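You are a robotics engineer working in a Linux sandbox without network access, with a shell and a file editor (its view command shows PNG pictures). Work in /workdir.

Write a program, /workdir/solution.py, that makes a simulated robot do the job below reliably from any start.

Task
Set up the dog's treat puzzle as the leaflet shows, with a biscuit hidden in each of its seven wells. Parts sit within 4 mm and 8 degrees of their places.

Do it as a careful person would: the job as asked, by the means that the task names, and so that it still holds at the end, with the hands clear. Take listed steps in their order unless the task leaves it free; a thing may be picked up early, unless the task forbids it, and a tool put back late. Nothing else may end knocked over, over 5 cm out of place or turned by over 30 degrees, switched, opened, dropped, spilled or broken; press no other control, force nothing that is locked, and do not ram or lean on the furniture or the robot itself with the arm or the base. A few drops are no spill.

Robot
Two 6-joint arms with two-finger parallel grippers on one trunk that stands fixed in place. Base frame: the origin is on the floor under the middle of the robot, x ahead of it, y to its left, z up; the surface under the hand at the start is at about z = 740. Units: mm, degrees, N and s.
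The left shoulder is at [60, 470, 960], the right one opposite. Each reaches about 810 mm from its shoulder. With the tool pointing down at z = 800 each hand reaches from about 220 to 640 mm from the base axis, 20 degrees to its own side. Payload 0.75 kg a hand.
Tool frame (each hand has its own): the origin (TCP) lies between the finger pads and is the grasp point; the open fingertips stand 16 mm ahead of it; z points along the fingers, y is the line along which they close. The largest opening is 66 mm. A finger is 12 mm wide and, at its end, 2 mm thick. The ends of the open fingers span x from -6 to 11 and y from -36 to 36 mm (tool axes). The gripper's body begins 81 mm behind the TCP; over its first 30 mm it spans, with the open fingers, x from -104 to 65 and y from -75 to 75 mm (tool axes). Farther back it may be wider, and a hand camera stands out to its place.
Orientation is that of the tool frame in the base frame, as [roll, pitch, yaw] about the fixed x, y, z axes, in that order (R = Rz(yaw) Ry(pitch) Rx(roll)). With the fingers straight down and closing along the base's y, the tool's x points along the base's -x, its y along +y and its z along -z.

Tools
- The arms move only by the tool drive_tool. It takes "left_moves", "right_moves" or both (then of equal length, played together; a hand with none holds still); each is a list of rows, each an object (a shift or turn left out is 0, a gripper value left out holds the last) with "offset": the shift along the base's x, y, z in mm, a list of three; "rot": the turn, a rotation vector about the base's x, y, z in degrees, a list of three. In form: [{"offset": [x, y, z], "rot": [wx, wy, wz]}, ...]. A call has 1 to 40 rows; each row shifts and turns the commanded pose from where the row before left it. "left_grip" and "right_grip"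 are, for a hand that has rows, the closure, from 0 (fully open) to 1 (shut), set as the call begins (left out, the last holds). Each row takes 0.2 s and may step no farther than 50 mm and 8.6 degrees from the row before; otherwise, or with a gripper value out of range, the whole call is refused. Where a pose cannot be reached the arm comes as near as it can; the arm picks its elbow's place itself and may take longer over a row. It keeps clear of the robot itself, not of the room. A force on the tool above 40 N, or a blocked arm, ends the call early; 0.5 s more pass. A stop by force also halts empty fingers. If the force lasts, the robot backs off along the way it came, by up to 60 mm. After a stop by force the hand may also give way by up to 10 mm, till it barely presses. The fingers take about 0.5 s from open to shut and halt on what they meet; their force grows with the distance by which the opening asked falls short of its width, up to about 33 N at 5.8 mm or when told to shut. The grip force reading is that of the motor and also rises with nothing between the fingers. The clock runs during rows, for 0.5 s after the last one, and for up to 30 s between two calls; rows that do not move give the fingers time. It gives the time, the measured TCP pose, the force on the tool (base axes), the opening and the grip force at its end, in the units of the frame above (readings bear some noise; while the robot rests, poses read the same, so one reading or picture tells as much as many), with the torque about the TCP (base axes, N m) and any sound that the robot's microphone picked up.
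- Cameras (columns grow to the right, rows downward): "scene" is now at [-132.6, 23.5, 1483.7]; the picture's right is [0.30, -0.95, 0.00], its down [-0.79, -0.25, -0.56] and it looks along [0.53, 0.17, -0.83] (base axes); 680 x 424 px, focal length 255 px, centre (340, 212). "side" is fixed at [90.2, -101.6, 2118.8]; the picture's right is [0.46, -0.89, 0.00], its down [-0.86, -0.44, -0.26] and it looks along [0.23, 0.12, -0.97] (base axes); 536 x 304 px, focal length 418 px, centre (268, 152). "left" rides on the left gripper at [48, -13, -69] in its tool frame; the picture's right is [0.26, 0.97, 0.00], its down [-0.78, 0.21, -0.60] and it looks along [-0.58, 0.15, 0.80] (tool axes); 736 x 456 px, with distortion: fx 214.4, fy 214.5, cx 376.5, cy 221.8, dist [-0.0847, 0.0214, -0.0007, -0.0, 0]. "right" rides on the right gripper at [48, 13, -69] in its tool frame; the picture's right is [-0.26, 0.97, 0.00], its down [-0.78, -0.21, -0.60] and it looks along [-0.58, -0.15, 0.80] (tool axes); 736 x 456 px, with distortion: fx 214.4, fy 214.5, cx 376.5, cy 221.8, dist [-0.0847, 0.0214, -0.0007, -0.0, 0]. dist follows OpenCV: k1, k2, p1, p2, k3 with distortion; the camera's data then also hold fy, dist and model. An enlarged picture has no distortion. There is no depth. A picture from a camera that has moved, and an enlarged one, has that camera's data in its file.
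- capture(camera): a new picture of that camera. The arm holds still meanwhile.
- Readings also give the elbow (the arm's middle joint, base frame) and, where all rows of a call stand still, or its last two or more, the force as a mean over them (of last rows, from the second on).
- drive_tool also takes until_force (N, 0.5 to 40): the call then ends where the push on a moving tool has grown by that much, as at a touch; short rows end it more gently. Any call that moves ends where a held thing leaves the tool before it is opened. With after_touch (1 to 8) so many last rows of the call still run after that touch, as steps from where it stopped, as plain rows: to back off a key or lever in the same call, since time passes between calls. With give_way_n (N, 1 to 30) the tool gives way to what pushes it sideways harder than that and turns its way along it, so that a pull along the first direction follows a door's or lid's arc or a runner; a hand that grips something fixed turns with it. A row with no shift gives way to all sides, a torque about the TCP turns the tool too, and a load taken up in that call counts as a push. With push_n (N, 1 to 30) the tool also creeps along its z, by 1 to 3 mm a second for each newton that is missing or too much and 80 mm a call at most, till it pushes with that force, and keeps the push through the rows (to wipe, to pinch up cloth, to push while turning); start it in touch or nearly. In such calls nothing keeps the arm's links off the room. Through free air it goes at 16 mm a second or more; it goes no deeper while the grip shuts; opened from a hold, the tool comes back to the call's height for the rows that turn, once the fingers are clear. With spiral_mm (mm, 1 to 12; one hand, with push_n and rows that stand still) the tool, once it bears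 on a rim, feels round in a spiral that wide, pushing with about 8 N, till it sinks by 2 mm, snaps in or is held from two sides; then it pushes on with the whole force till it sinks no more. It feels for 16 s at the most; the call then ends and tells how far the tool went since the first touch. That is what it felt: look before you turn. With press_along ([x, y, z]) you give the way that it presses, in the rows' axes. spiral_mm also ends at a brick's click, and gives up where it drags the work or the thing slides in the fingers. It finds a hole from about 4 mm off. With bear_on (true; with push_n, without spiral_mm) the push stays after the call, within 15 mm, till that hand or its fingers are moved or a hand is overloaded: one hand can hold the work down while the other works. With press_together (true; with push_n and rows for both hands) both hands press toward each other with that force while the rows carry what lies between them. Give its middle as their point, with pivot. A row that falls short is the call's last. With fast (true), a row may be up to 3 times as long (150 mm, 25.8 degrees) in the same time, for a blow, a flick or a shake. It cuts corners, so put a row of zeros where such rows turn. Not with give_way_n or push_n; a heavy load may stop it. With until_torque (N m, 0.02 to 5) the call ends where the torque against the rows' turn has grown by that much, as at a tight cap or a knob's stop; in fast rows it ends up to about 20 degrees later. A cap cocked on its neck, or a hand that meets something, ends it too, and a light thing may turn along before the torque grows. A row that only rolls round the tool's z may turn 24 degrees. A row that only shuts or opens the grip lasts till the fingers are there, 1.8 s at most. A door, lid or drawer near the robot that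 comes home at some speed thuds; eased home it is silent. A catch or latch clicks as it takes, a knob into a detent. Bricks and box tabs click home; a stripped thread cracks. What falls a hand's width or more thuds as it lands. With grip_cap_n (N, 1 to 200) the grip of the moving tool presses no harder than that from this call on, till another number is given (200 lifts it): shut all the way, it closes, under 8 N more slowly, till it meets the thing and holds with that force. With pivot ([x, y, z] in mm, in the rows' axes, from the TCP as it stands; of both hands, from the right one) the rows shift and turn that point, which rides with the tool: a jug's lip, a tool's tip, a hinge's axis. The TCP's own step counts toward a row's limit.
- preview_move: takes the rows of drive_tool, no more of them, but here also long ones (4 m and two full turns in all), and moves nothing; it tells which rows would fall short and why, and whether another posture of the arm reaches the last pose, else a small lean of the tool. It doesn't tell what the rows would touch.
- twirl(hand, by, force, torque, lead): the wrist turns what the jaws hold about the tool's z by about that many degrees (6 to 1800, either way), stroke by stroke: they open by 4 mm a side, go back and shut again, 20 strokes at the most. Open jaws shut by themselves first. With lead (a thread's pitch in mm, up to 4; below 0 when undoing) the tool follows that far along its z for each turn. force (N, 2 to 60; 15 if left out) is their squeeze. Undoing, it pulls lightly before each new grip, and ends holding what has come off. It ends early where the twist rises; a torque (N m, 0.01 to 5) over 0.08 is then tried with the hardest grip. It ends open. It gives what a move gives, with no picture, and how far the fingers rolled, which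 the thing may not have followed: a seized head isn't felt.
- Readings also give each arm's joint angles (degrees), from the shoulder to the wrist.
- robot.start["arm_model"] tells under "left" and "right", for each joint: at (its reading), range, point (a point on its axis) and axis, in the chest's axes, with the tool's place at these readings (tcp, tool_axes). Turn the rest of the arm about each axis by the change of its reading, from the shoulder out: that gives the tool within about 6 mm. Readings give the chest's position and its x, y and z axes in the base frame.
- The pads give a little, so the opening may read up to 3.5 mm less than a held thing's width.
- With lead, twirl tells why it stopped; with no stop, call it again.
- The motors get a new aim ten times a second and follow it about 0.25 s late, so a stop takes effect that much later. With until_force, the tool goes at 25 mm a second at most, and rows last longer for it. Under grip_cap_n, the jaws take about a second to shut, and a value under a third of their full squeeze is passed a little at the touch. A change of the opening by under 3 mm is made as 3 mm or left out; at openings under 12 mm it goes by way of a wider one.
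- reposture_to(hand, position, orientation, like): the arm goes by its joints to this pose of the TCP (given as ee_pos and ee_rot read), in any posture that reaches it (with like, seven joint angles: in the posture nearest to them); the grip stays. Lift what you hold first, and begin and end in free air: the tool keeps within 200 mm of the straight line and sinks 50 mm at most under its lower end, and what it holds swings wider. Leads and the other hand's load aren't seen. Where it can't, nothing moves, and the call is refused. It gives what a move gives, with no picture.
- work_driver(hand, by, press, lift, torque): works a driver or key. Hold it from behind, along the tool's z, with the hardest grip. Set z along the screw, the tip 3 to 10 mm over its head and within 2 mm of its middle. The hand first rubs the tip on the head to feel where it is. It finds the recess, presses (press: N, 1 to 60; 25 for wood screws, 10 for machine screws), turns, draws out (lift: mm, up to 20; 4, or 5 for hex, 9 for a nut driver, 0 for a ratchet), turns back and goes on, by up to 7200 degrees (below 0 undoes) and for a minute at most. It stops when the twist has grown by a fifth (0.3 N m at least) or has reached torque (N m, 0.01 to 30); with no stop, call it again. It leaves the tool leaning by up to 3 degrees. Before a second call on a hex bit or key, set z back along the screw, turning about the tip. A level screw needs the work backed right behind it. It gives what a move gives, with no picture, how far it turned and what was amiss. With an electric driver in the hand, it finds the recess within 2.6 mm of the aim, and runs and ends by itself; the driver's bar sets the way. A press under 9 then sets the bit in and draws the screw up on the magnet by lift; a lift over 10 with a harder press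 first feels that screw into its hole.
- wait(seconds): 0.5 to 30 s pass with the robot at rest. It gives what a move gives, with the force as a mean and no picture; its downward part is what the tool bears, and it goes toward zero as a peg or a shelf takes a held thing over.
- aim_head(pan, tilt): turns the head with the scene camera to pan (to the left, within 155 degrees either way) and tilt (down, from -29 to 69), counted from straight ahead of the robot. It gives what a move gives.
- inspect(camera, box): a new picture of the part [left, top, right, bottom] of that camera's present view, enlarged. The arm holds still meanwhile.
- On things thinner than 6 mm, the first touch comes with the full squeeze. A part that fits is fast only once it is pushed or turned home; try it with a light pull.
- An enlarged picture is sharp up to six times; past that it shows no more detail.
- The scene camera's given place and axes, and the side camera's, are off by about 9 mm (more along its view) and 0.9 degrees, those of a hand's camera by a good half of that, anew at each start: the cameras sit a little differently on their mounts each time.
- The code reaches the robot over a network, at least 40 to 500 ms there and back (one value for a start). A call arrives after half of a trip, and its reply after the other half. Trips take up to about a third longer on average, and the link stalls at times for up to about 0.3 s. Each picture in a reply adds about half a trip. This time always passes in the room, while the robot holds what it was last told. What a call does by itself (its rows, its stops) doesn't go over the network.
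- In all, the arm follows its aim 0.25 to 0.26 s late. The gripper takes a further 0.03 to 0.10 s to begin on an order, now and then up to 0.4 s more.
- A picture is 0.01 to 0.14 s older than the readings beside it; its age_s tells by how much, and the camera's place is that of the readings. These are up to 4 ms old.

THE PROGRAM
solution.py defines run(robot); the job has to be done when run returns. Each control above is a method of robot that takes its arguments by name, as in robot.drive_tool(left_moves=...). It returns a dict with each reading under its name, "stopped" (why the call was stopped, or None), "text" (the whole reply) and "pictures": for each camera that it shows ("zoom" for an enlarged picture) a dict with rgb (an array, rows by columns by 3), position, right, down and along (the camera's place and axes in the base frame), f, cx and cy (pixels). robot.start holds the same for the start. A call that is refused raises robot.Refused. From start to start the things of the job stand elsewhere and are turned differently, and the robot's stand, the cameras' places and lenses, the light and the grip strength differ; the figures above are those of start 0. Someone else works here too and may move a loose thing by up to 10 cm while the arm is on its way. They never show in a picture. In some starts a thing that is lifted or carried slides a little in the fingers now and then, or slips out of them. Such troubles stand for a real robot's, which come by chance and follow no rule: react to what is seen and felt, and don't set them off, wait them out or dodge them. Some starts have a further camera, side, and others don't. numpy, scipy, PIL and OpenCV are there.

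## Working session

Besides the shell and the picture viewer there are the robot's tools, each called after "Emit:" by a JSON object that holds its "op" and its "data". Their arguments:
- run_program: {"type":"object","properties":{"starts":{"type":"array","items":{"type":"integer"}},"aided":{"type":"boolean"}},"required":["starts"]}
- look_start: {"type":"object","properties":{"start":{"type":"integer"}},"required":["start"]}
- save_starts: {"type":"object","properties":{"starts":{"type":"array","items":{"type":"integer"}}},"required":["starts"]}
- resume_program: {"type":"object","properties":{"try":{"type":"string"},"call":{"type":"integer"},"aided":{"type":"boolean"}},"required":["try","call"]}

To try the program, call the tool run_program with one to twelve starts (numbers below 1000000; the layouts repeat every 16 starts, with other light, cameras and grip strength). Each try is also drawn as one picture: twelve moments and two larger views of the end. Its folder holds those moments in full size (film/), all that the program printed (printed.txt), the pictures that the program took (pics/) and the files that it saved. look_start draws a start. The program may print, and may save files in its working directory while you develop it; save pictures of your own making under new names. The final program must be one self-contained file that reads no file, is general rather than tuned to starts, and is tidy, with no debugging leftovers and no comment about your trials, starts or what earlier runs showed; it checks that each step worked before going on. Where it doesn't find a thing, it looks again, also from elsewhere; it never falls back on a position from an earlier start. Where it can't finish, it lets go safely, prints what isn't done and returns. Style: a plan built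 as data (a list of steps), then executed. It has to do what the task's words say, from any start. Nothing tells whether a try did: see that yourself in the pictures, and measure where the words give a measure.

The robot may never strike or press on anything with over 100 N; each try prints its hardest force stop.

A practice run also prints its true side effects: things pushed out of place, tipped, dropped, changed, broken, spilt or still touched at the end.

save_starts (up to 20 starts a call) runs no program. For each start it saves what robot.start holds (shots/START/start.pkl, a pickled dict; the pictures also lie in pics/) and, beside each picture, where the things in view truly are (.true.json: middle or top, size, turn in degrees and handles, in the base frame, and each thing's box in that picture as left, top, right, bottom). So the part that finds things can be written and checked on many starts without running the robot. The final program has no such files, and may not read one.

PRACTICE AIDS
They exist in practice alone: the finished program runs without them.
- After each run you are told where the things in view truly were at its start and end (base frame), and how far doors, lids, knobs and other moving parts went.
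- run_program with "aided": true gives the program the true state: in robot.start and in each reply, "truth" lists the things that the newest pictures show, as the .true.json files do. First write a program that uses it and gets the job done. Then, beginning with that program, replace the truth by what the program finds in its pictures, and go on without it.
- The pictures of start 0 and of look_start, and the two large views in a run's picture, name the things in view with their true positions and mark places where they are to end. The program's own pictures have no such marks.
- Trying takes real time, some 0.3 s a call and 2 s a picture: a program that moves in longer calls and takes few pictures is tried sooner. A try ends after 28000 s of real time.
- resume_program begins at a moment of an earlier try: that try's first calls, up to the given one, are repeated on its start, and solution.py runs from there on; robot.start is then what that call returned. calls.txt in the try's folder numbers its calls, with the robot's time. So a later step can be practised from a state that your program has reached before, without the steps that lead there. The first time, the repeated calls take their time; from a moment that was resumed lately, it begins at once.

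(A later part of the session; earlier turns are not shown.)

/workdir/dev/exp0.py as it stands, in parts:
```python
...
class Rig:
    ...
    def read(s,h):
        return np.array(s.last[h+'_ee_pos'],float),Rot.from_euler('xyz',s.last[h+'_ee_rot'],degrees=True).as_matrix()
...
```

View /workdir/pics/m1.png

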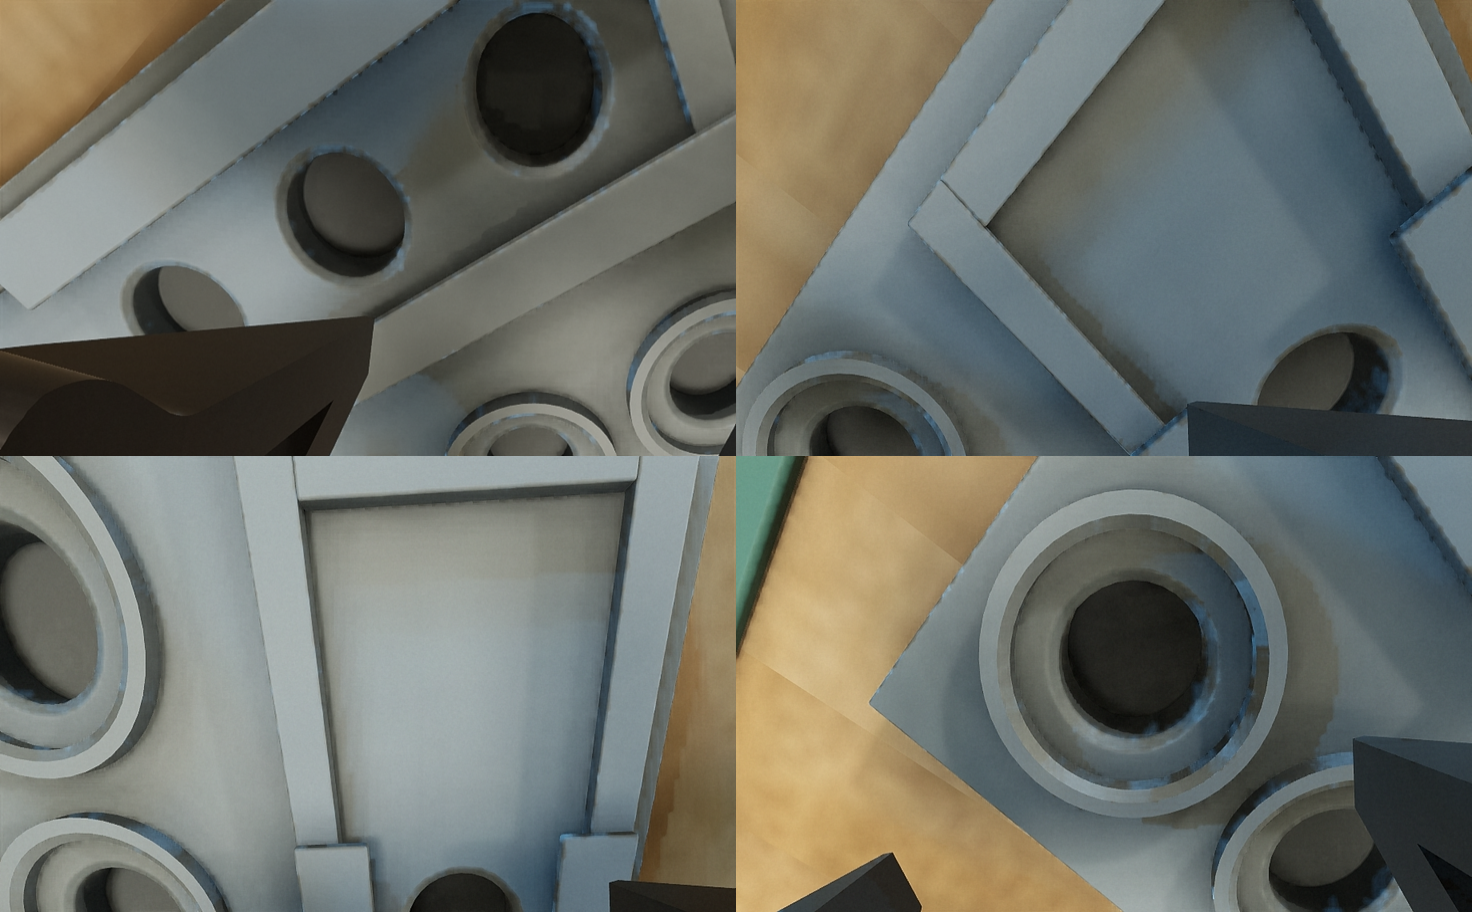

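```bash
cd /workdir; cat > dev/ba.py <<'E'
import numpy as np,cv2,pickle,json,glob,sys
from scipy.optimize import least_squares
from scipy.spatial.transform import Rotation as Rot
from scipy.sparse import lil_matrix
np.set_printoptions(precision=2,suppress=True,linewidth=160)
G0=dict(H=25.,v0=-43.,wi=29.,wo=39.,ui=108.5,ui2=108.5,uo=120.,hw=7.,hl=11.,li=22.5,ul=52.,rw=14.5,dw=2.,rc=16.5,fl=18.,v1=46.,ro=28.,ri=25.,ri2=23.,hr=7.,dr=2.,pt=54.,pr=64.,ua=-27.,W=130.,D=88.)
def line(a,b,o,kind,n):
    t=(np.arange(n)+.5)/n; a=np.array(a,float);b=np.array(b,float)
    return np.c_[a+t[:,None]*(b-a),np.tile((b-a)/np.linalg.norm(b-a),(n,1)),np.tile(o,(n,1)),np.full(n,kind)]
def circ(c,r,sg,kind,n):
    t=(np.arange(n)+.5)/n*2*np.pi; e=np.c_[np.cos(t),np.sin(t),0*t]
    return np.c_[c+r*e,-e[:,1],e[:,0],0*t,sg*e,np.full(n,kind)]
def model(g):
    globals().update(g); E=[]
    for s in(1,-1):
        E+=[line([-130,s*D,H],[130,s*D,H],[0,s,0],1,60),line([s*130,-D,H],[s*130,D,H],[s,0,0],1,40)]
        E+=[line([-uo,v0+s*wo,H+hl],[ul,v0+s*wo,H+hl],[0,s,0],0,50),line([-uo,v0+s*li,H+hl],[ul,v0+s*li,H+hl],[0,-s,0],0,50)]
        E+=[line([ul,v0+s*li,H+hl],[ul,v0+s*wo,H+hl],[1,0,0],0,8),line([-uo,v0+s*li,H+hl],[-uo,v0+s*wo,H+hl],[-1,0,0],0,6)]
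        E+=[line([ul,v0+s*wo,H+hw],[uo,v0+s*wo,H+hw],[0,s,0],0,24),line([ul,v0+s*wi,H+hw],[ui,v0+s*wi,H+hw],[0,-s,0],0,24)]
    E+=[line([uo,v0-wo,H+hw],[uo,v0+wo,H+hw],[1,0,0],0,24),line([ui,v0-wi,H+hw],[ui,v0+wi,H+hw],[-1,0,0],0,24)]
    E+=[line([-uo,v0-li,H+hw],[-uo,v0+li,H+hw],[-1,0,0],0,14),line([-ui2,v0-li,H+hw],[-ui2,v0+li,H+hw],[1,0,0],0,14)]
    E+=[line([-130,-D,0],[130,-D,0],[0,-1,0],3,20)]
    for c in [(ua+k*pt,v0) for k in(-1,0,1)]+[(k*pr,v1) for k in(-1.5,-.5,.5,1.5)]:
        E+=[circ([*c,H-dw],rw,-1,0,32),circ([*c,H-fl],rw,1,2,20)]
    for k in(-1.5,-.5,.5,1.5):
        E+=[circ([k*pr,v1,H+hr],ro,1,0,48),circ([k*pr,v1,H+hr],ri,-1,0,40),circ([k*pr,v1,H+hr-dr],ri2,-1,0,40)]
    return np.vstack(E)
def height(g,x,y):
    globals().update(g); z=np.where((abs(x)<130)&(abs(y)<D),H,0.); dy=abs(y-v0)
    z=np.where((abs(x)<uo)&(dy<wo)&~((abs(x)<ui)&(dy<wi)),H+hw,z)
    z=np.where((x>-uo)&(x<ul)&(dy<wo)&(dy>li),H+hl,z)
    r1=np.hypot(x-(np.clip(np.round(x/pr-.5),-2,1)+.5)*pr,y-v1); r0=np.hypot(x-ua-np.clip(np.round((x-ua)/pt),-1,1)*pt,y-v0); r=np.minimum(r0,r1)
    z=np.where(r<rc,H-dw*(rc-r)/(rc-rw),z); z=np.where(r<rw,H-fl,z)
    return np.where((r1<ro)&(r1>ri2),H+hr-dr*np.clip((ri-r1)/(ri-ri2),0,1),z)
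def visible(g,E,p):
    d=p-E[:,:3]; d/=np.linalg.norm(d,axis=1)[:,None]; s=np.r_[np.arange(1.5,30,1.),np.arange(30,110,2.5)]
    X=E[:,None,:3]+d[:,None]*s[:,None]
    return (height(g,X[...,0],X[...,1])<X[...,2]+0.3).all(1)
def proj(c,A,p,X):
    d=(X-p)@A; z=np.maximum(d[:,2:],1e-3); x=d[:,:2]/z
    if 'dist' in c:
        k1,k2,p1,p2,k3=c['dist']; r2=np.minimum((x*x).sum(1),9); a,b=x.T
        x=x*(1+k1*r2+k2*r2*r2)[:,None]+np.c_[2*p1*a*b+p2*(r2+2*a*a),p1*(r2+2*b*b)+2*p2*a*b]
    return x*[c['f'],c.get('fy',c['f'])]+[c['cx']-.5,c['cy']-.5]
def feats(c,hand):
    im=cv2.GaussianBlur(c['rgb'].astype(np.float32),(0,0),0.8); L=np.log(im.mean(2)+12); C=np.log((im[...,2]+12)/(im[...,0]+12))
    return L,C
def fingermask(c,h,cam):
    M=cv2.imread(f'dev/fm_{h}.png',0); Hh,Ww=c['rgb'].shape[:2]
    if 'dist' in c: return M
    v,u=np.mgrid[:Hh,:Ww]; X=np.c_[(u.ravel()-c['cx'])/c['f'],(v.ravel()-c['cy'])/c['f'],np.ones(u.size)]
    q=proj(cam,np.eye(3),np.zeros(3),X).reshape(Hh,Ww,2).astype(np.float32)
    return cv2.remap(M,q[...,0],q[...,1],cv2.INTER_NEAREST)
def match(v,E,win):
    c,A,p=v['c'],v['A'],v['p']; uv=proj(c,A,p,E[:,:3]); t=proj(c,A,p,E[:,:3]+.2*E[:,3:6])-uv; t/=np.linalg.norm(t,axis=1)[:,None]+1e-9
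    n=np.c_[-t[:,1],t[:,0]]; n*=np.sign((n*(uv-proj(c,A,p,E[:,:3]-.2*E[:,6:9]))).sum(1))[:,None]
    Hh,Ww=v['L'].shape; ok=v['vis']&(uv[:,0]>3)&(uv[:,0]<Ww-4)&(uv[:,1]>3)&(uv[:,1]<Hh-4)&(((E[:,:3]-p)@A[:,2])>10)
    i=np.nonzero(ok)[0]
    if v['M'] is not None: i=i[v['M'][uv[i,1].astype(int),uv[i,0].astype(int)]==0]
    s=np.arange(-win*2.5-1,win*2.5+1.01,.5); r=0
    for k in(-1.5,0,1.5):
        q=(uv[i,None]+n[i,None]*s[:,None]+k*t[i,None]).astype(np.float32)
        a=cv2.remap(v['L'],q[...,0],q[...,1],cv2.INTER_LINEAR,borderMode=1); b=cv2.remap(v['C'],q[...,0],q[...,1],cv2.INTER_LINEAR,borderMode=1)
        a=a[:,:-2]-a[:,2:]; b=b[:,:-2]-b[:,2:]; kind=E[i,9:10]
        r=r+np.where(kind==1,np.maximum(abs(a),b),np.where(kind==3,-a,a))/3
    s=s[1:-1]; pk=(r[:,1:-1]>=r[:,:-2])&(r[:,1:-1]>r[:,2:])&(r[:,1:-1]>.012)
    sc=np.where(pk,np.sqrt(np.clip(r[:,1:-1],0,.15))*np.exp(-.5*(s[1:-1]/win)**2),0); j=sc.argmax(1)+1; k=np.arange(len(i)); good=sc.max(1)>0
    a,b,cc=r[k,j-1],r[k,j],r[k,j+1]; off=s[j]+.25*(a-cc)/np.minimum(a-2*b+cc,-1e-9)
    return i[good],(uv[i]+n[i]*off[:,None])[good],n[i][good],np.sqrt(np.clip(b[good]/.06,0,1))
def upd(v,x): return Rot.from_rotvec(x[:3]).as_matrix()@v['A'],v['p']+x[3:]
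def fit(v,E,wins):
    for w in wins:
        i,q,n,wt=match(v,E,w)
        f=lambda x:np.r_[wt*((proj(v['c'],*upd(v,x),E[i,:3])-q)*n).sum(1),x[:3]*w*20,x[3:]*w/8]
        s=least_squares(f,np.zeros(6),loss='cauchy',f_scale=w*.4,x_scale=[.01]*3+[1]*3,max_nfev=8); v['A'],v['p']=upd(v,s.x)
    i,q,n,wt=match(v,E,1.); r=((proj(v['c'],v['A'],v['p'],E[i,:3])-q)*n).sum(1)
    return (wt*np.exp(-.5*(r/.8)**2)).sum()
def draw(v,E,sc=1):
    im=cv2.resize(v['c']['rgb'][...,::-1].copy(),None,fx=sc,fy=sc); uv=proj(v['c'],v['A'],v['p'],E[v['vis'],:3])
    for u in uv:
        if abs(u).max()<3000: cv2.circle(im,tuple(np.round((u+.5)*sc-.5).astype(int)),1,(0,0,255),-1)
    return im
def mkview(c,T,M=None):
    Rb=Rot.from_euler('z',T[2],degrees=True).as_matrix(); t=np.array([T[0],T[1],740.])
    v=dict(c=c,A=Rb.T@np.array([c['right'],c['down'],c['along']]).T,p=Rb.T@(np.array(c['position'])-t),M=M); v['A0'],v['p0']=v['A'],v['p']
    v['L'],v['C']=feats(c,0); return v
def search(v,g,E,n,ang,pos,wins):
    rng=np.random.default_rng(0); best=None; A0,p0=v['A'],v['p']; v['vis']=visible(g,E,p0)
    for k in range(n):
        v['A'],v['p']=A0,p0; v['A'],v['p']=upd(v,rng.normal(size=6)*np.r_[[np.radians(ang)]*3,[pos]*3]*(k>0))
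        try: s=fit(v,E,wins)
        except Exception as e: continue
        if best is None or s>best[0]: best=(s,v['A'],v['p'])
    v['A'],v['p']=best[1:]; return best[0]
E
cat > dev/ba1.py <<'E'
from ba import *
L=pickle.load(open('runs/005_start7/log.pkl','rb'))
for h in('left','right'):
    ims=[pickle.load(open(f'shots/{s}/start.pkl','rb'))['pictures'][h]['rgb'].max(2) for s in range(16)]
    m=(np.percentile(ims,60,axis=0)<60).astype(np.uint8); m[:150]=0
    cv2.imwrite(f'dev/fm_{h}.png',cv2.dilate(cv2.morphologyEx(m,cv2.MORPH_OPEN,np.ones((5,5))),np.ones((31,31)))*255)
g=dict(G0);E=model(g);V=[]
for s in [0,1,2,3,4,5,6,7]:
    c=json.load(open(f'runs/003_start{s}/pics/005_zoom.json')); c['rgb']=cv2.imread(f'runs/003_start{s}/pics/005_zoom.png')[...,::-1]
    t=[t for t in json.load(open(f'shots/{s}/pics/000_scene.true.json'))['things'] if 'board' in t['name']][0]
    v=mkview(c,t['centre'][:2]+[t['yaw']]); print(s,search(v,g,E,25,.7,3,[8,6,4,3,2,1.5]),flush=True); V.append(v)
for k in range(8,26,2):
    h=L[k]['cam']; v=mkview(L[k]['pic'],[439,-5,-97],fingermask(L[k]['pic'],h,None)); sc=search(v,g,E,25,2.5,5,[8,6,4,3,2,1.5,1,1]); V.append(v)
    w=mkview(L[k+1]['pic'],[439,-5,-97],fingermask(L[k+1]['pic'],h,L[k]['pic'])); w['A'],w['p']=v['A'],v['p']; w['vis']=visible(g,E,w['p']); s2=fit(w,E,[3,2,2]); V.append(w)
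    print(h,round(sc),round(s2),Rot.from_matrix(v['A']@v['A0'].T).as_rotvec(degrees=True),v['p']-v['p0'],w['p']-v['p'],flush=True)
pickle.dump(V,open('dev/V.pkl','wb'))
ims=[cv2.resize(draw(V[i],E),(736,456)) for i in(0,8,12,17,20,19)]
cv2.imwrite('pics/m1.png',np.vstack([np.hstack(ims[:2]),np.hstack(ims[2:4]),np.hstack(ims[4:6])]))
E
time PYTHONPATH=dev python3 dev/ba1.py
```

```text
Traceback (most recent call last):
  File "/workdir/dev/ba1.py", line 1, in <module>
    from ba import *
  File "/workdir/dev/ba.py", line 1, in <module>
    import numpy as np,cv2,pickle,json,glob,sys
ModuleNotFoundError: No module named 'cv2'

real	0m0.123s
user	0m0.157s
sys	0m0.028s
```

View /workdir/pics/m1.png

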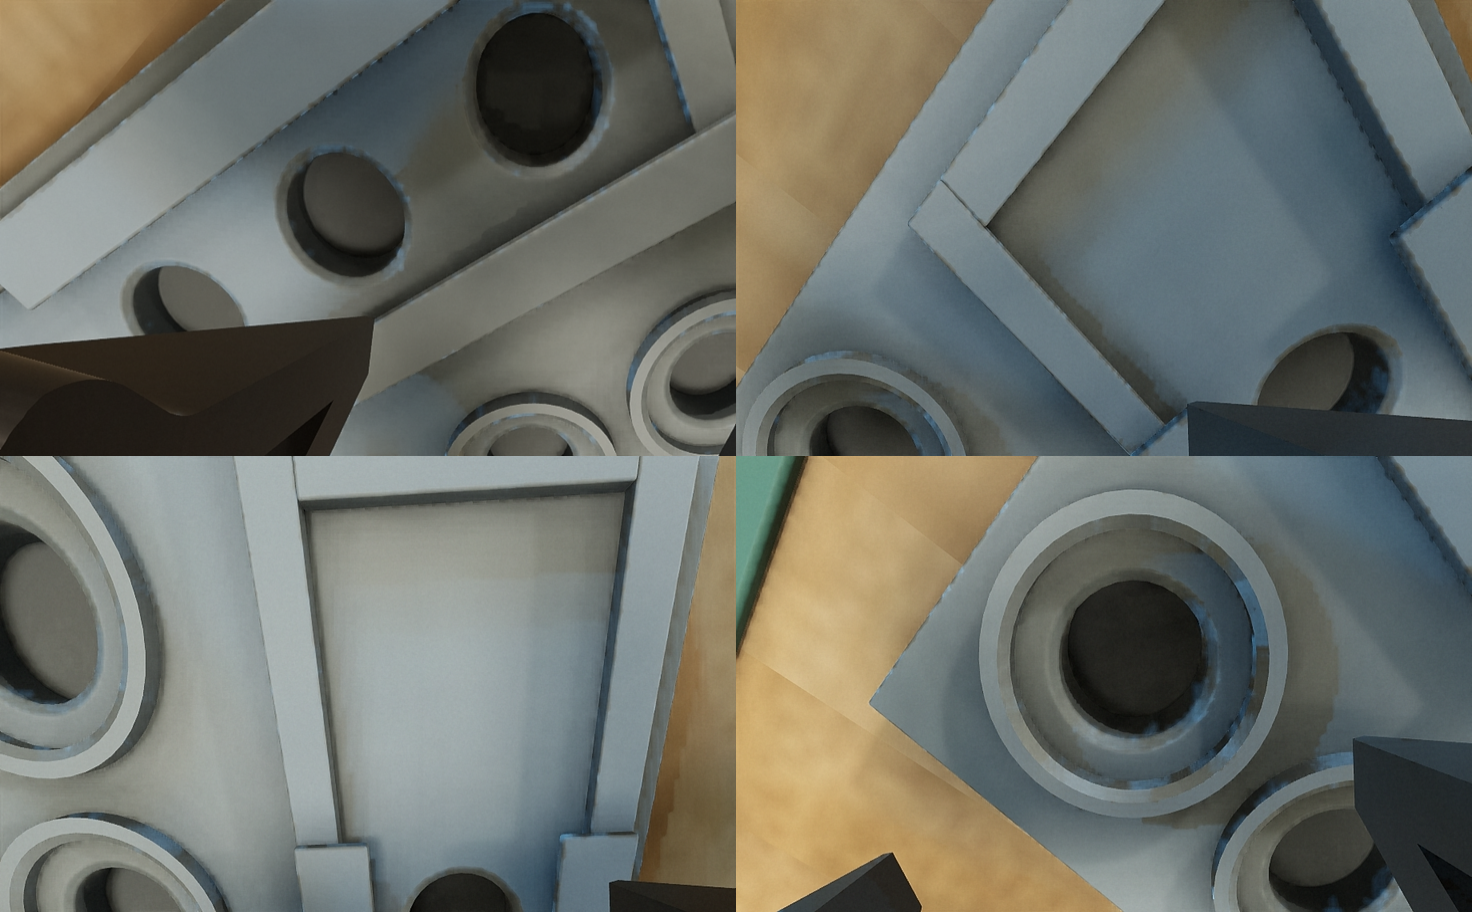

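```bash
cd /workdir; time python3 dev/ba1.py
```

```text
0 1131.3148144450338
1 527.5044488360559
2 1199.1593065844831
3 1132.5882831817612
4 1131.6705580390005
5 1161.3254544495596
6 1135.0772025211058
7 1197.2012896665055
left 667 206 [ 2.98  0.7  -0.6 ] [  8.59 -10.04   5.97] [1.17 0.73 0.41]
left 790 164 [ 2.83  0.74 -0.61] [ 1.48 -9.19  8.75] [-0.15 -1.38 -0.38]
right 278 104 [2.51 2.22 3.17] [10.42  3.38 -8.71] [-7.29  5.27  1.35]
right 291 100 [ 0.29 -0.92  6.08] [10.63  5.67 -7.24] [-4.29  0.01 -0.07]
right 726 206 [ 1.14 -3.53  5.94] [-3.92  8.26 -5.66] [-0.25 -0.43 -0.11]
right 329 144 [-1.27 -3.37  5.88] [ 1.1  12.05 -6.42] [-1.05 -6.69 -1.16]
right 941 179 [ 0.87 -3.57  5.54] [-4.37  7.6  -5.92] [ 0.02 -1.34 -0.03]
right 771 216 [ 0.95 -3.37  5.49] [-7.01  4.49 -5.81] [-0.21 -1.54  0.29]
right 385 142 [ 1.86 -0.14  6.09] [ 16.2   -0.63 -11.21] [-8.34  5.44  3.43]
real	0m38.541s
user	0m39.442s
sys	0m0.680s
```

```bash
cd /workdir; mkdir -p src
cat > src/10_geometry.py <<'E'
import itertools
from dataclasses import dataclass, field

import cv2
import numpy as np
from scipy.spatial.transform import Rotation

# ---------------------------------------------------------------- rigid motions
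# Poses are 4 x 4 matrices in mm. A small motion is six numbers: a rotation
# vector (radians), then a shift, both in the axes of the thing that moves.

DEG = np.pi / 180
UP = np.array([0.0, 0.0, 1.0])


def pose(position=(0, 0, 0), rotation=None):
    T = np.eye(4)
    T[:3, 3] = position
    if rotation is not None:
        T[:3, :3] = rotation
    return T


def rot_y(degrees):
    c, s = np.cos(degrees * DEG), np.sin(degrees * DEG)
    return np.array([[c, 0, s], [0, 1, 0], [-s, 0, c]])


def rot_z(degrees):
    c, s = np.cos(degrees * DEG), np.sin(degrees * DEG)
    return np.array([[c, -s, 0], [s, c, 0], [0, 0, 1]])


def inv(T):
    return pose(-T[:3, :3].T @ T[:3, 3], T[:3, :3].T)


def apply(T, points):
    return np.asarray(points, float) @ T[:3, :3].T + T[:3, 3]


def motion(x):
    return pose(x[3:], Rotation.from_rotvec(x[:3]).as_matrix())


def motion_of(T):
    return np.r_[Rotation.from_matrix(T[:3, :3]).as_rotvec(), T[:3, 3]]


def shifted(T, shift):
    return pose(shift) @ T


def norm(v):
    return float(np.linalg.norm(v))


def unit(v):
    return v / (np.linalg.norm(v, axis=-1, keepdims=True) + 1e-12)


def wrap(degrees, period=360):
    return (degrees + period / 2) % period - period / 2


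def yaw_of(T):
    return np.arctan2(T[1, 0] - T[0, 1], T[0, 0] + T[1, 1]) / DEG


def lean_of(T):
    return np.arccos(np.clip(T[2, 2], -1, 1)) / DEG


def spread(turn, shift, frame=None):
    """Covariance of a small motion (degrees, mm) about a frame given in the mover's axes."""
    cov = np.diag(np.r_[np.broadcast_to(turn, 3) * DEG, np.broadcast_to(shift, 3)] ** 2)
    return cov if frame is None else adjoint(frame) @ cov @ adjoint(frame).T


def adjoint(T):
    R = T[:3, :3]
    return np.block([[R, np.zeros((3, 3))], [np.cross(T[:3, 3], R.T).T, R]])


E
cat > src/30_vision.py <<'E'
# ---------------------------------------------------------------- fitting shapes to pictures


def project(lens, points):
    """Pixels of points given in the camera's axes."""
    depth = np.maximum(points[..., 2], 1e-3)
    x, y = points[..., 0] / depth, points[..., 1] / depth
    if lens.get("dist") is not None:
        k1, k2, p1, p2, k3 = lens["dist"]
        r2 = np.minimum(x * x + y * y, 9.0)
        gain = 1 + r2 * (k1 + r2 * (k2 + r2 * k3))
        x, y = (x * gain + 2 * p1 * x * y + p2 * (r2 + 2 * x * x),
                y * gain + 2 * p2 * x * y + p1 * (r2 + 2 * y * y))
    pixels = np.stack([lens["f"] * x + lens["cx"], lens.get("fy", lens["f"]) * y + lens["cy"]], -1)
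    return np.clip(pixels - 0.5, -1e4, 1e4)


def sample(image, pixels):
    pixels = pixels.astype(np.float32)
    return cv2.remap(image, pixels[..., 0], pixels[..., 1], cv2.INTER_LINEAR,
                     borderMode=cv2.BORDER_REPLICATE)


class View:
    """A picture with its lens, its camera's pose and what is known to block it."""

    def __init__(self, picture):
        self.lens = picture
        self.rgb = picture["rgb"]
        self.size = np.array(self.rgb.shape[1::-1])
        axes = np.array([picture["right"], picture["down"], picture["along"]]).T
        self.camera = pose(picture["position"], Rotation.from_matrix(axes).as_matrix())
        smooth = cv2.GaussianBlur(self.rgb.astype(np.float32), (0, 0), 0.8)
        r, g, b = np.log(smooth + 12).transpose(2, 0, 1)
        self.light = np.log(smooth.mean(2) + 12)
        self.tint = np.dstack([(r - b) / 1.4, (2 * g - r - b) / 2.4])
        self.blocked = np.zeros(self.light.shape, bool)

    def pixels(self, T, points):
        """Pixels of a thing's points; T is its pose in the camera's axes."""
        return project(self.lens, apply(T, points))

    def inside(self, pixels, margin=3):
        return ((pixels > margin) & (pixels < self.size - 1 - margin)).all(-1)

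    def silhouette(self, T, solids, grow=0):
        mask = np.zeros(self.light.shape, np.uint8)
        for solid in solids:
            points = apply(T, solid)
            points = points[points[:, 2] > 4]
            if len(points) < 3:
                continue
            corners = points[cv2.convexHull(np.float32(points[:, :2] / points[:, 2:]), returnPoints=False)[:, 0]]
            steps = np.linspace(0, 1, 6, endpoint=False)[:, None]
            rim = corners[:, None] + steps * (np.roll(corners, -1, 0) - corners)[:, None]
            polygon = np.round(project(self.lens, rim.reshape(-1, 3))).astype(np.int32)
            cv2.fillPoly(mask, [polygon], 1)
        return grown(mask, grow)


def grown(mask, pixels):
    """The mask grown by so many pixels, or shrunk if they are below 0."""
    size = 2 * abs(int(round(pixels))) + 1
    change = cv2.dilate if pixels > 0 else cv2.erode
    return change(mask.astype(np.uint8), cv2.getStructuringElement(cv2.MORPH_ELLIPSE, (size, size))) > 0


@dataclass
class Fit:
    pose: np.ndarray    # of the thing, in the camera's axes
    cov: np.ndarray
    match: float        # share of the edges in sight that were found
    count: int          # edge points in sight


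class Tracker:
    """Fits a shape's edges to a view. Each edge names a cue: a picture that is higher on its inner side."""

    BINS = 12

    def __init__(self, view, shape, cues, blocked=None):
        self.view, self.shape = view, shape
        self.cues = [np.float32(c) for c in cues]
        self.blocked = view.blocked if blocked is None else view.blocked | blocked

    def edges(self, T):
        """The edge points in sight, with their pixels and outward normals."""
        edges = self.shape.edges(inv(T)[:3, 3])
        pixels, normals = self.normals(T, edges)
        keep = self.view.inside(pixels) & (apply(T, edges[:, :3])[:, 2] > 10)
        keep[keep] = ~self.blocked[pixels[keep, 1].astype(int), pixels[keep, 0].astype(int)]
        return edges[keep], pixels[keep], normals[keep]

    def normals(self, T, edges):
        pixels = self.view.pixels(T, edges[:, :3])
        along = unit(self.view.pixels(T, edges[:, :3] + 0.2 * edges[:, 3:6]) - pixels)
        return pixels, np.c_[-along[:, 1], along[:, 0]]

    def steps(self, edges, pixels, normals, window):
        """For each edge point: how far along its normal the likeliest step lies, and how clear it is."""
        s = np.arange(-2.5 * window - 1, 2.5 * window + 1.01, 0.5)
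        drop = np.zeros((len(edges), len(s) - 2), np.float32)
        along = np.c_[normals[:, 1], -normals[:, 0]]
        for k, cue in enumerate(self.cues):
            mine = edges[:, 6] == k
            for side in (-1.5, 0, 1.5) if mine.any() else ():
                line = sample(cue, (pixels + side * along)[mine, None] + normals[mine, None] * s[:, None])
                drop[mine] += (line[:, :-2] - line[:, 2:]) / 3
        s, mid = s[2:-2], drop[:, 1:-1]
        peak = (mid >= drop[:, :-2]) & (mid > drop[:, 2:]) & (mid > 0.012)
        merit = np.where(peak, np.sqrt(np.clip(mid, 0, 0.15)) * np.exp(-0.5 * (s / window) ** 2), 0)
        rows, j = np.arange(len(edges)), merit.argmax(1)
        a, b, c = drop[rows, j], drop[rows, j + 1], drop[rows, j + 2]
        offsets = s[j] + np.clip(0.25 * (a - c) / np.minimum(a - 2 * b + c, -1e-9), -0.5, 0.5)
        return offsets, np.where(merit.max(1) > 0, np.clip(b / 0.05, 0, 1), 0)

    def refine(self, T, guess, cov, windows=(3, 2, 1.5, 1, 1)):
        """Robust Gauss-Newton from T, with a prior of that covariance round the guess."""
        prior = np.linalg.inv(cov)
        nudges = np.diag([1e-4] * 3 + [1e-2] * 3)
        for window in windows:
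            edges, pixels, normals = self.edges(T)
            if len(edges) < 12:
                return Fit(T, cov, 0.0, 0)
            offsets, clear = self.steps(edges, pixels, normals, window)
            J = np.array([((self.view.pixels(T @ motion(d), edges[:, :3]) - pixels) * normals).sum(1) / d.sum()
                          for d in nudges]).T
            away, x = motion_of(inv(guess) @ T), np.zeros(6)
            for scale in (1.0, 0.6, 0.4, 0.4):
                w = clear / (1 + ((offsets - J @ x) / (scale * window)) ** 2) / (1.5 * window) ** 2
                information = (J.T * w) @ J + prior
                x = np.linalg.solve(information, (J.T * w) @ offsets - prior @ away)
            T = T @ motion(x)
        found = clear * np.exp(-0.5 * ((offsets - J @ x) / (0.9 * window)) ** 2)
        return Fit(T, np.linalg.inv(information), float(found.mean()), len(edges))

    def fields(self, box, shrink):
        """Thin edges of each cue within the box, sorted by direction."""
        fields = []
        for cue in self.cues:
            cue = cv2.resize(cue[box], None, fx=1 / shrink, fy=1 / shrink, interpolation=cv2.INTER_AREA)
            gx, gy = (-cv2.Sobel(cue, cv2.CV_32F, *order) / 8 for order in ((1, 0), (0, 1)))
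            size = np.hypot(gx, gy) + 1e-9
            grid, step = np.dstack(np.mgrid[:cue.shape[0], :cue.shape[1]][::-1]), np.dstack([gx, gy]) / size[..., None]
            ridge = (size >= sample(size, grid + step)) & (size > sample(size, grid - step))
            strength = ridge * np.clip((size - 0.008) / 0.04, 0, 1)
            turn = np.arctan2(gy, gx) / (2 * np.pi) * self.BINS
            fields += [np.float32(strength * np.clip(1.5 - abs(wrap(turn - k, self.BINS)), 0, 1))
                       for k in range(self.BINS)]
        return fields

    def search(self, guess, cov, tries=1500, keep=4):
        """A coarse search over the prior, narrowing round the best poses; they are then refined."""
        rng = np.random.default_rng(0)
        edges, pixels, normals = self.edges(guess)
        if len(edges) < 12:
            return Fit(guess, cov, 0.0, 0)
        edges = edges[rng.permutation(len(edges))[:220]]
        pixels, normals = self.normals(guess, edges)
        root = np.linalg.cholesky(cov)

        def cast(z):
            x = z @ root.T
            R = guess[:3, :3] @ Rotation.from_rotvec(x[:, :3]).as_matrix()
            return project(self.view.lens, edges[:, :3] @ R.transpose(0, 2, 1) + apply(guess, x[:, 3:])[:, None])

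        z = rng.normal(size=(tries, 6))
        reach = np.median(np.linalg.norm(cast(z[:100]) - pixels, axis=2))
        low = np.clip(pixels.min(0) - 3 * reach - 8, 0, None).astype(int)
        high = np.minimum(pixels.max(0) + 3 * reach + 8, self.view.size).astype(int)
        shrink = 2 if reach > 8 else 1
        fields = self.fields(np.s_[low[1]:high[1], low[0]:high[0]], shrink)
        layer = (edges[:, 6] * self.BINS + np.round(
            np.arctan2(normals[:, 1], normals[:, 0]) / (2 * np.pi) * self.BINS) % self.BINS).astype(int)
        for level, width in enumerate((0.5, 0.35, 0.25, 0.17, 0.11, 0.07)):
            if level % 2 == 0:
                blur = max(0.6 * width * reach / shrink, 1.0)
                near = np.array([np.minimum(cv2.GaussianBlur(f, (0, 0), blur) * 2.5 * blur, 1) for f in fields])
                near[:, [0, -1]] = near[:, :, [0, -1]] = 0
            at = np.clip(((cast(z) + 0.5 - low) / shrink).astype(int), 0, np.array(near.shape[:0:-1]) - 1)
            merit = near[layer, at[..., 1], at[..., 0]].mean(1) - 0.003 * (z * z).sum(1)
            ranked = z[np.argsort(-merit)]
            best = distinct(ranked[:400], 1.6 * width + 0.3, 30 - 4 * level)
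            z = np.r_[best, best[rng.integers(len(best), size=tries)] + 0.8 * width * rng.normal(size=(tries, 6))]
        fits = [self.refine(guess @ motion(root @ b), guess, cov) for b in best[:keep]]
        return max(fits, key=lambda fit: fit.match)


def distinct(ranked, apart, count):
    """The first few rows that lie apart from all those before them."""
    kept = []
    while len(ranked) and len(kept) < count:
        kept.append(ranked[0])
        ranked = ranked[np.linalg.norm(ranked - ranked[0], axis=1) > apart]
    return np.array(kept)


E
cat > dev/lib.py <<'E'
import glob,pickle,json,sys,os,time
for _f in sorted(glob.glob('/workdir/src/*.py')): exec(compile(open(_f).read(),_f,'exec'))
np.set_printoptions(precision=2,suppress=True,linewidth=170)
def loadpic(path):
    c=json.load(open(path+'.json')); c['rgb']=cv2.imread(path+'.png')[...,::-1].copy(); return c
def overlay(tr,T,im=None,col=(0,0,255)):
    im=tr.view.rgb[...,::-1].copy() if im is None else im
    for u in tr.edges(T)[1]: cv2.circle(im,tuple(np.round(u).astype(int)),1,col,-1)
    return im
def montage(ims,cols=2,size=(736,456),out='pics/m1.png'):
    ims=[cv2.resize(i,size,interpolation=cv2.INTER_AREA) for i in ims]; ims+=[ims[0]*0]*(-len(ims)%cols)
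    cv2.imwrite('/workdir/'+out,np.vstack([np.hstack(ims[k:k+cols]) for k in range(0,len(ims),cols)]))
def truth(s):
    th={}
    for f in glob.glob(f'/workdir/shots/{s%16}/pics/*.true.json'):
        for t in json.load(open(f))['things']: th[(t['name'],tuple(t['centre']))]=t
    return list(th.values())
def true_board(s):
    t=[t for t in truth(s) if 'board' in t['name']][0]; return pose(t['centre'][:2]+[740],rot_z(t['yaw']))
def read_pose(r,h): return pose(r[h+'_ee_pos'],Rotation.from_euler('xyz',r[h+'_ee_rot'],degrees=True).as_matrix())
E
cat > dev/ba2.py <<'E'
from lib import *
import ba
from scipy.optimize import least_squares
class B:
    def __init__(s,g): s.set(g)
    def set(s,g):
        s.g=g; E=ba.model(g); s.raw=E; sg=np.sign(np.cross(E[:,6:9],E[:,3:6])[:,2]); kind=E[:,9]
        s.E=np.c_[E[:,:3],E[:,3:6]*(sg*np.where(kind==3,-1,1))[:,None],(kind==1)*1.,np.arange(len(E))]; s.cache=None
    def edges(s,eye):
        if s.cache is None or norm(eye-s.cache[0])>3: s.cache=(eye,ba.visible(s.g,s.raw,eye))
        return s.E[s.cache[1]]
def cues(v): return [v.light,-v.tint[...,0]]
if __name__=='__main__':
    g=dict(ba.G0);V=[]
    for s in [0,1,2,3,4,5,6,7,16,17]:
        v=View(loadpic(f'runs/003_start{s}/pics/005_zoom')); tr=Tracker(v,B(g),cues(v)); G=inv(v.camera)@true_board(s)
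        t=time.time(); f=tr.search(G,spread(1,[14,14,14])); print(s,round(f.match,2),f.count,(v.camera@f.pose)[:3,3]-true_board(s)[:3,3],round(time.time()-t,2)); V.append([tr,f.pose,G])
    L=pickle.load(open('runs/005_start7/log.pkl','rb'))
    for k in range(8,26,2):
        h=L[k]['cam']; v=View(L[k]['pic']); v.blocked=ba.fingermask(L[k]['pic'],h,None)>0; tr=Tracker(v,B(g),cues(v)); G=inv(v.camera)@true_board(7)
        t=time.time(); f=tr.search(G,spread(3,6,inv(true_board(7))@read_pose(L[k]['last'],h)),tries=3000); t=time.time()-t; V.append([tr,f.pose,G])
        w=View(L[k+1]['pic']); w.blocked=ba.fingermask(L[k+1]['pic'],h,L[k]['pic'])>0; t2=Tracker(w,B(g),cues(w)); f2=t2.refine(f.pose,f.pose,spread(2,5)); V.append([t2,f2.pose,G])
        print(h,round(f.match,2),f.count,round(f2.match,2),motion_of(inv(f.pose)@G)[:3]/DEG,inv(f.pose)[:3,3]-inv(G)[:3,3],inv(f2.pose)[:3,3]-inv(f.pose)[:3,3],round(t,2))
    keys=[k for k in g if k not in('W','D')]
    for it,win in enumerate((2.5,2,1.5,1.2,1,1,1)):
        M=[]
        for tr,T,G in V:
            e,px,n=tr.edges(T); o,c=tr.steps(e,px,n,win); M.append((e[:,7].astype(int),px+n*o[:,None],n,np.sqrt(c)))
        def res(x):
            E=ba.model({**g,**dict(zip(keys,x))}); out=[]
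            for i,((tr,T,G),(idx,q,n,c)) in enumerate(zip(V,M)):
                out.append(c*((tr.view.pixels(T@motion(x[len(keys)+6*i:][:6]),E[idx,:3])-q)*n).sum(1))
            return np.concatenate(out)
        x=np.r_[[g[k] for k in keys],np.zeros(6*len(V))]; r0=res(x); J=np.array([(res(x+d*1e-4)-r0)/1e-4 for d in np.eye(len(x))]).T; d=0*x
        for _ in range(5):
            w=1/(1+((r0+J@d)/(.4*win))**2); d=-np.linalg.solve((J.T*w)@J+np.eye(len(x))*1e-2,(J.T*w)@r0)
        x=x+d; g.update(zip(keys,x))
        for i,v in enumerate(V): v[1]=v[1]@motion(x[len(keys)+6*i:][:6]); v[0].shape.set(g)
    print({k:round(float(v),2) for k,v in g.items()})
    print([round(tr.refine(T,T,spread(2,5),(1,)).match,2) for tr,T,G in V])
    print([np.round(inv(V[k+1][1])[:3,3]-inv(V[k][1])[:3,3],1).tolist() for k in range(10,28,2)])
    montage([overlay(*V[i][:2]) for i in(0,14,19,21)])
E
time python3 dev/ba2.py
```

```text
0 0.83 1397 [ 8.82 11.84 -2.65] 0.3
1 0.85 1397 [21.32 15.78  3.71] 0.28
2 0.87 1400 [  5.66 -15.62 -13.47] 0.26
3 0.83 1400 [-5.47 -7.73 -0.78] 0.26
4 0.83 1383 [13.98  6.55 -0.52] 0.25
5 0.82 1393 [-3.41  0.82 -6.96] 0.26
6 0.84 1393 [ 4.29 -3.78 11.73] 0.26
7 0.88 1404 [-6.38 -6.56  2.89] 0.27
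16 0.82 1401 [-10.73  13.59  -1.72] 0.26
17 0.86 1407 [15.54 -4.01 -0.15] 0.27
left 0.7 978 0.57 [ 2.97  0.66 -0.59] [ 8.49 -9.99  5.94] [1.3  0.58 0.39] 0.42
left 0.8 1042 0.57 [ 2.81  0.84 -0.63] [ 1.77 -9.12  8.82] [-0.23 -1.48 -0.38] 0.37
right 0.78 848 0.66 [ 0.68 -3.73  6.09] [ 0.56  8.37 -7.  ] [-0.29  2.41 -0.14] 0.36
right 0.76 565 0.73 [ 0.5  -3.76  5.97] [ 4.51  5.37 -9.39] [ 0.7  -1.97 -0.05] 0.34
right 0.82 891 0.66 [ 1.14 -3.49  5.94] [-3.82  8.26 -5.66] [-0.36 -0.44 -0.1 ] 0.36
right 0.76 523 0.62 [ 0.24 -3.83  5.8 ] [ 0.32  8.41 -6.68] [-0.21 -2.8  -0.88] 0.37
right 0.81 1179 0.63 [ 0.87 -3.55  5.54] [-4.3   7.59 -5.91] [-0.04 -1.25  0.04] 0.35
right 0.84 934 0.68 [ 0.94 -3.35  5.48] [-6.96  4.51 -5.82] [-0.16 -1.44  0.28] 0.36
right 0.82 791 0.62 [ 0.27 -3.83  5.82] [ 4.52  3.28 -9.79] [ 1.1  -0.26 -0.23] 0.34
{'H': 26.89, 'v0': -43.04, 'wi': 28.95, 'wo': 38.8, 'ui': 108.38, 'ui2': 108.38, 'uo': 119.65, 'hw': 6.79, 'hl': 10.71, 'li': 22.0, 'ul': 51.78, 'rw': 14.31, 'dw': 1.82, 'rc': 16.5, 'fl': 17.23, 'v1': 45.84, 'ro': 28.01, 'ri': 24.66, 'ri2': 22.94, 'hr': 7.44, 'dr': 2.81, 'pt': 53.96, 'pr': 63.92, 'ua': -26.98, 'W': 130.0, 'D': 88.0}
[0.91, 0.94, 0.94, 0.92, 0.91, 0.89, 0.92, 0.95, 0.9, 0.94, 0.77, 0.77, 0.85, 0.74, 0.83, 0.74, 0.82, 0.87, 0.87, 0.8, 0.87, 0.73, 0.85, 0.76, 0.88, 0.81, 0.88, 0.79]
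[[-0.0, -0.3, -0.2], [-0.2, -0.7, -0.2], [-0.4, 0.0, 0.2], [-0.5, -0.2, 0.2], [-0.3, -0.3, 0.0], [0.0, -1.1, -0.3], [0.6, -0.5, 0.0], [0.1, 1.0, -0.1], [-0.3, -0.7, -0.1]]
real	0m14.208s
user	0m15.540s
sys	0m1.250s
```

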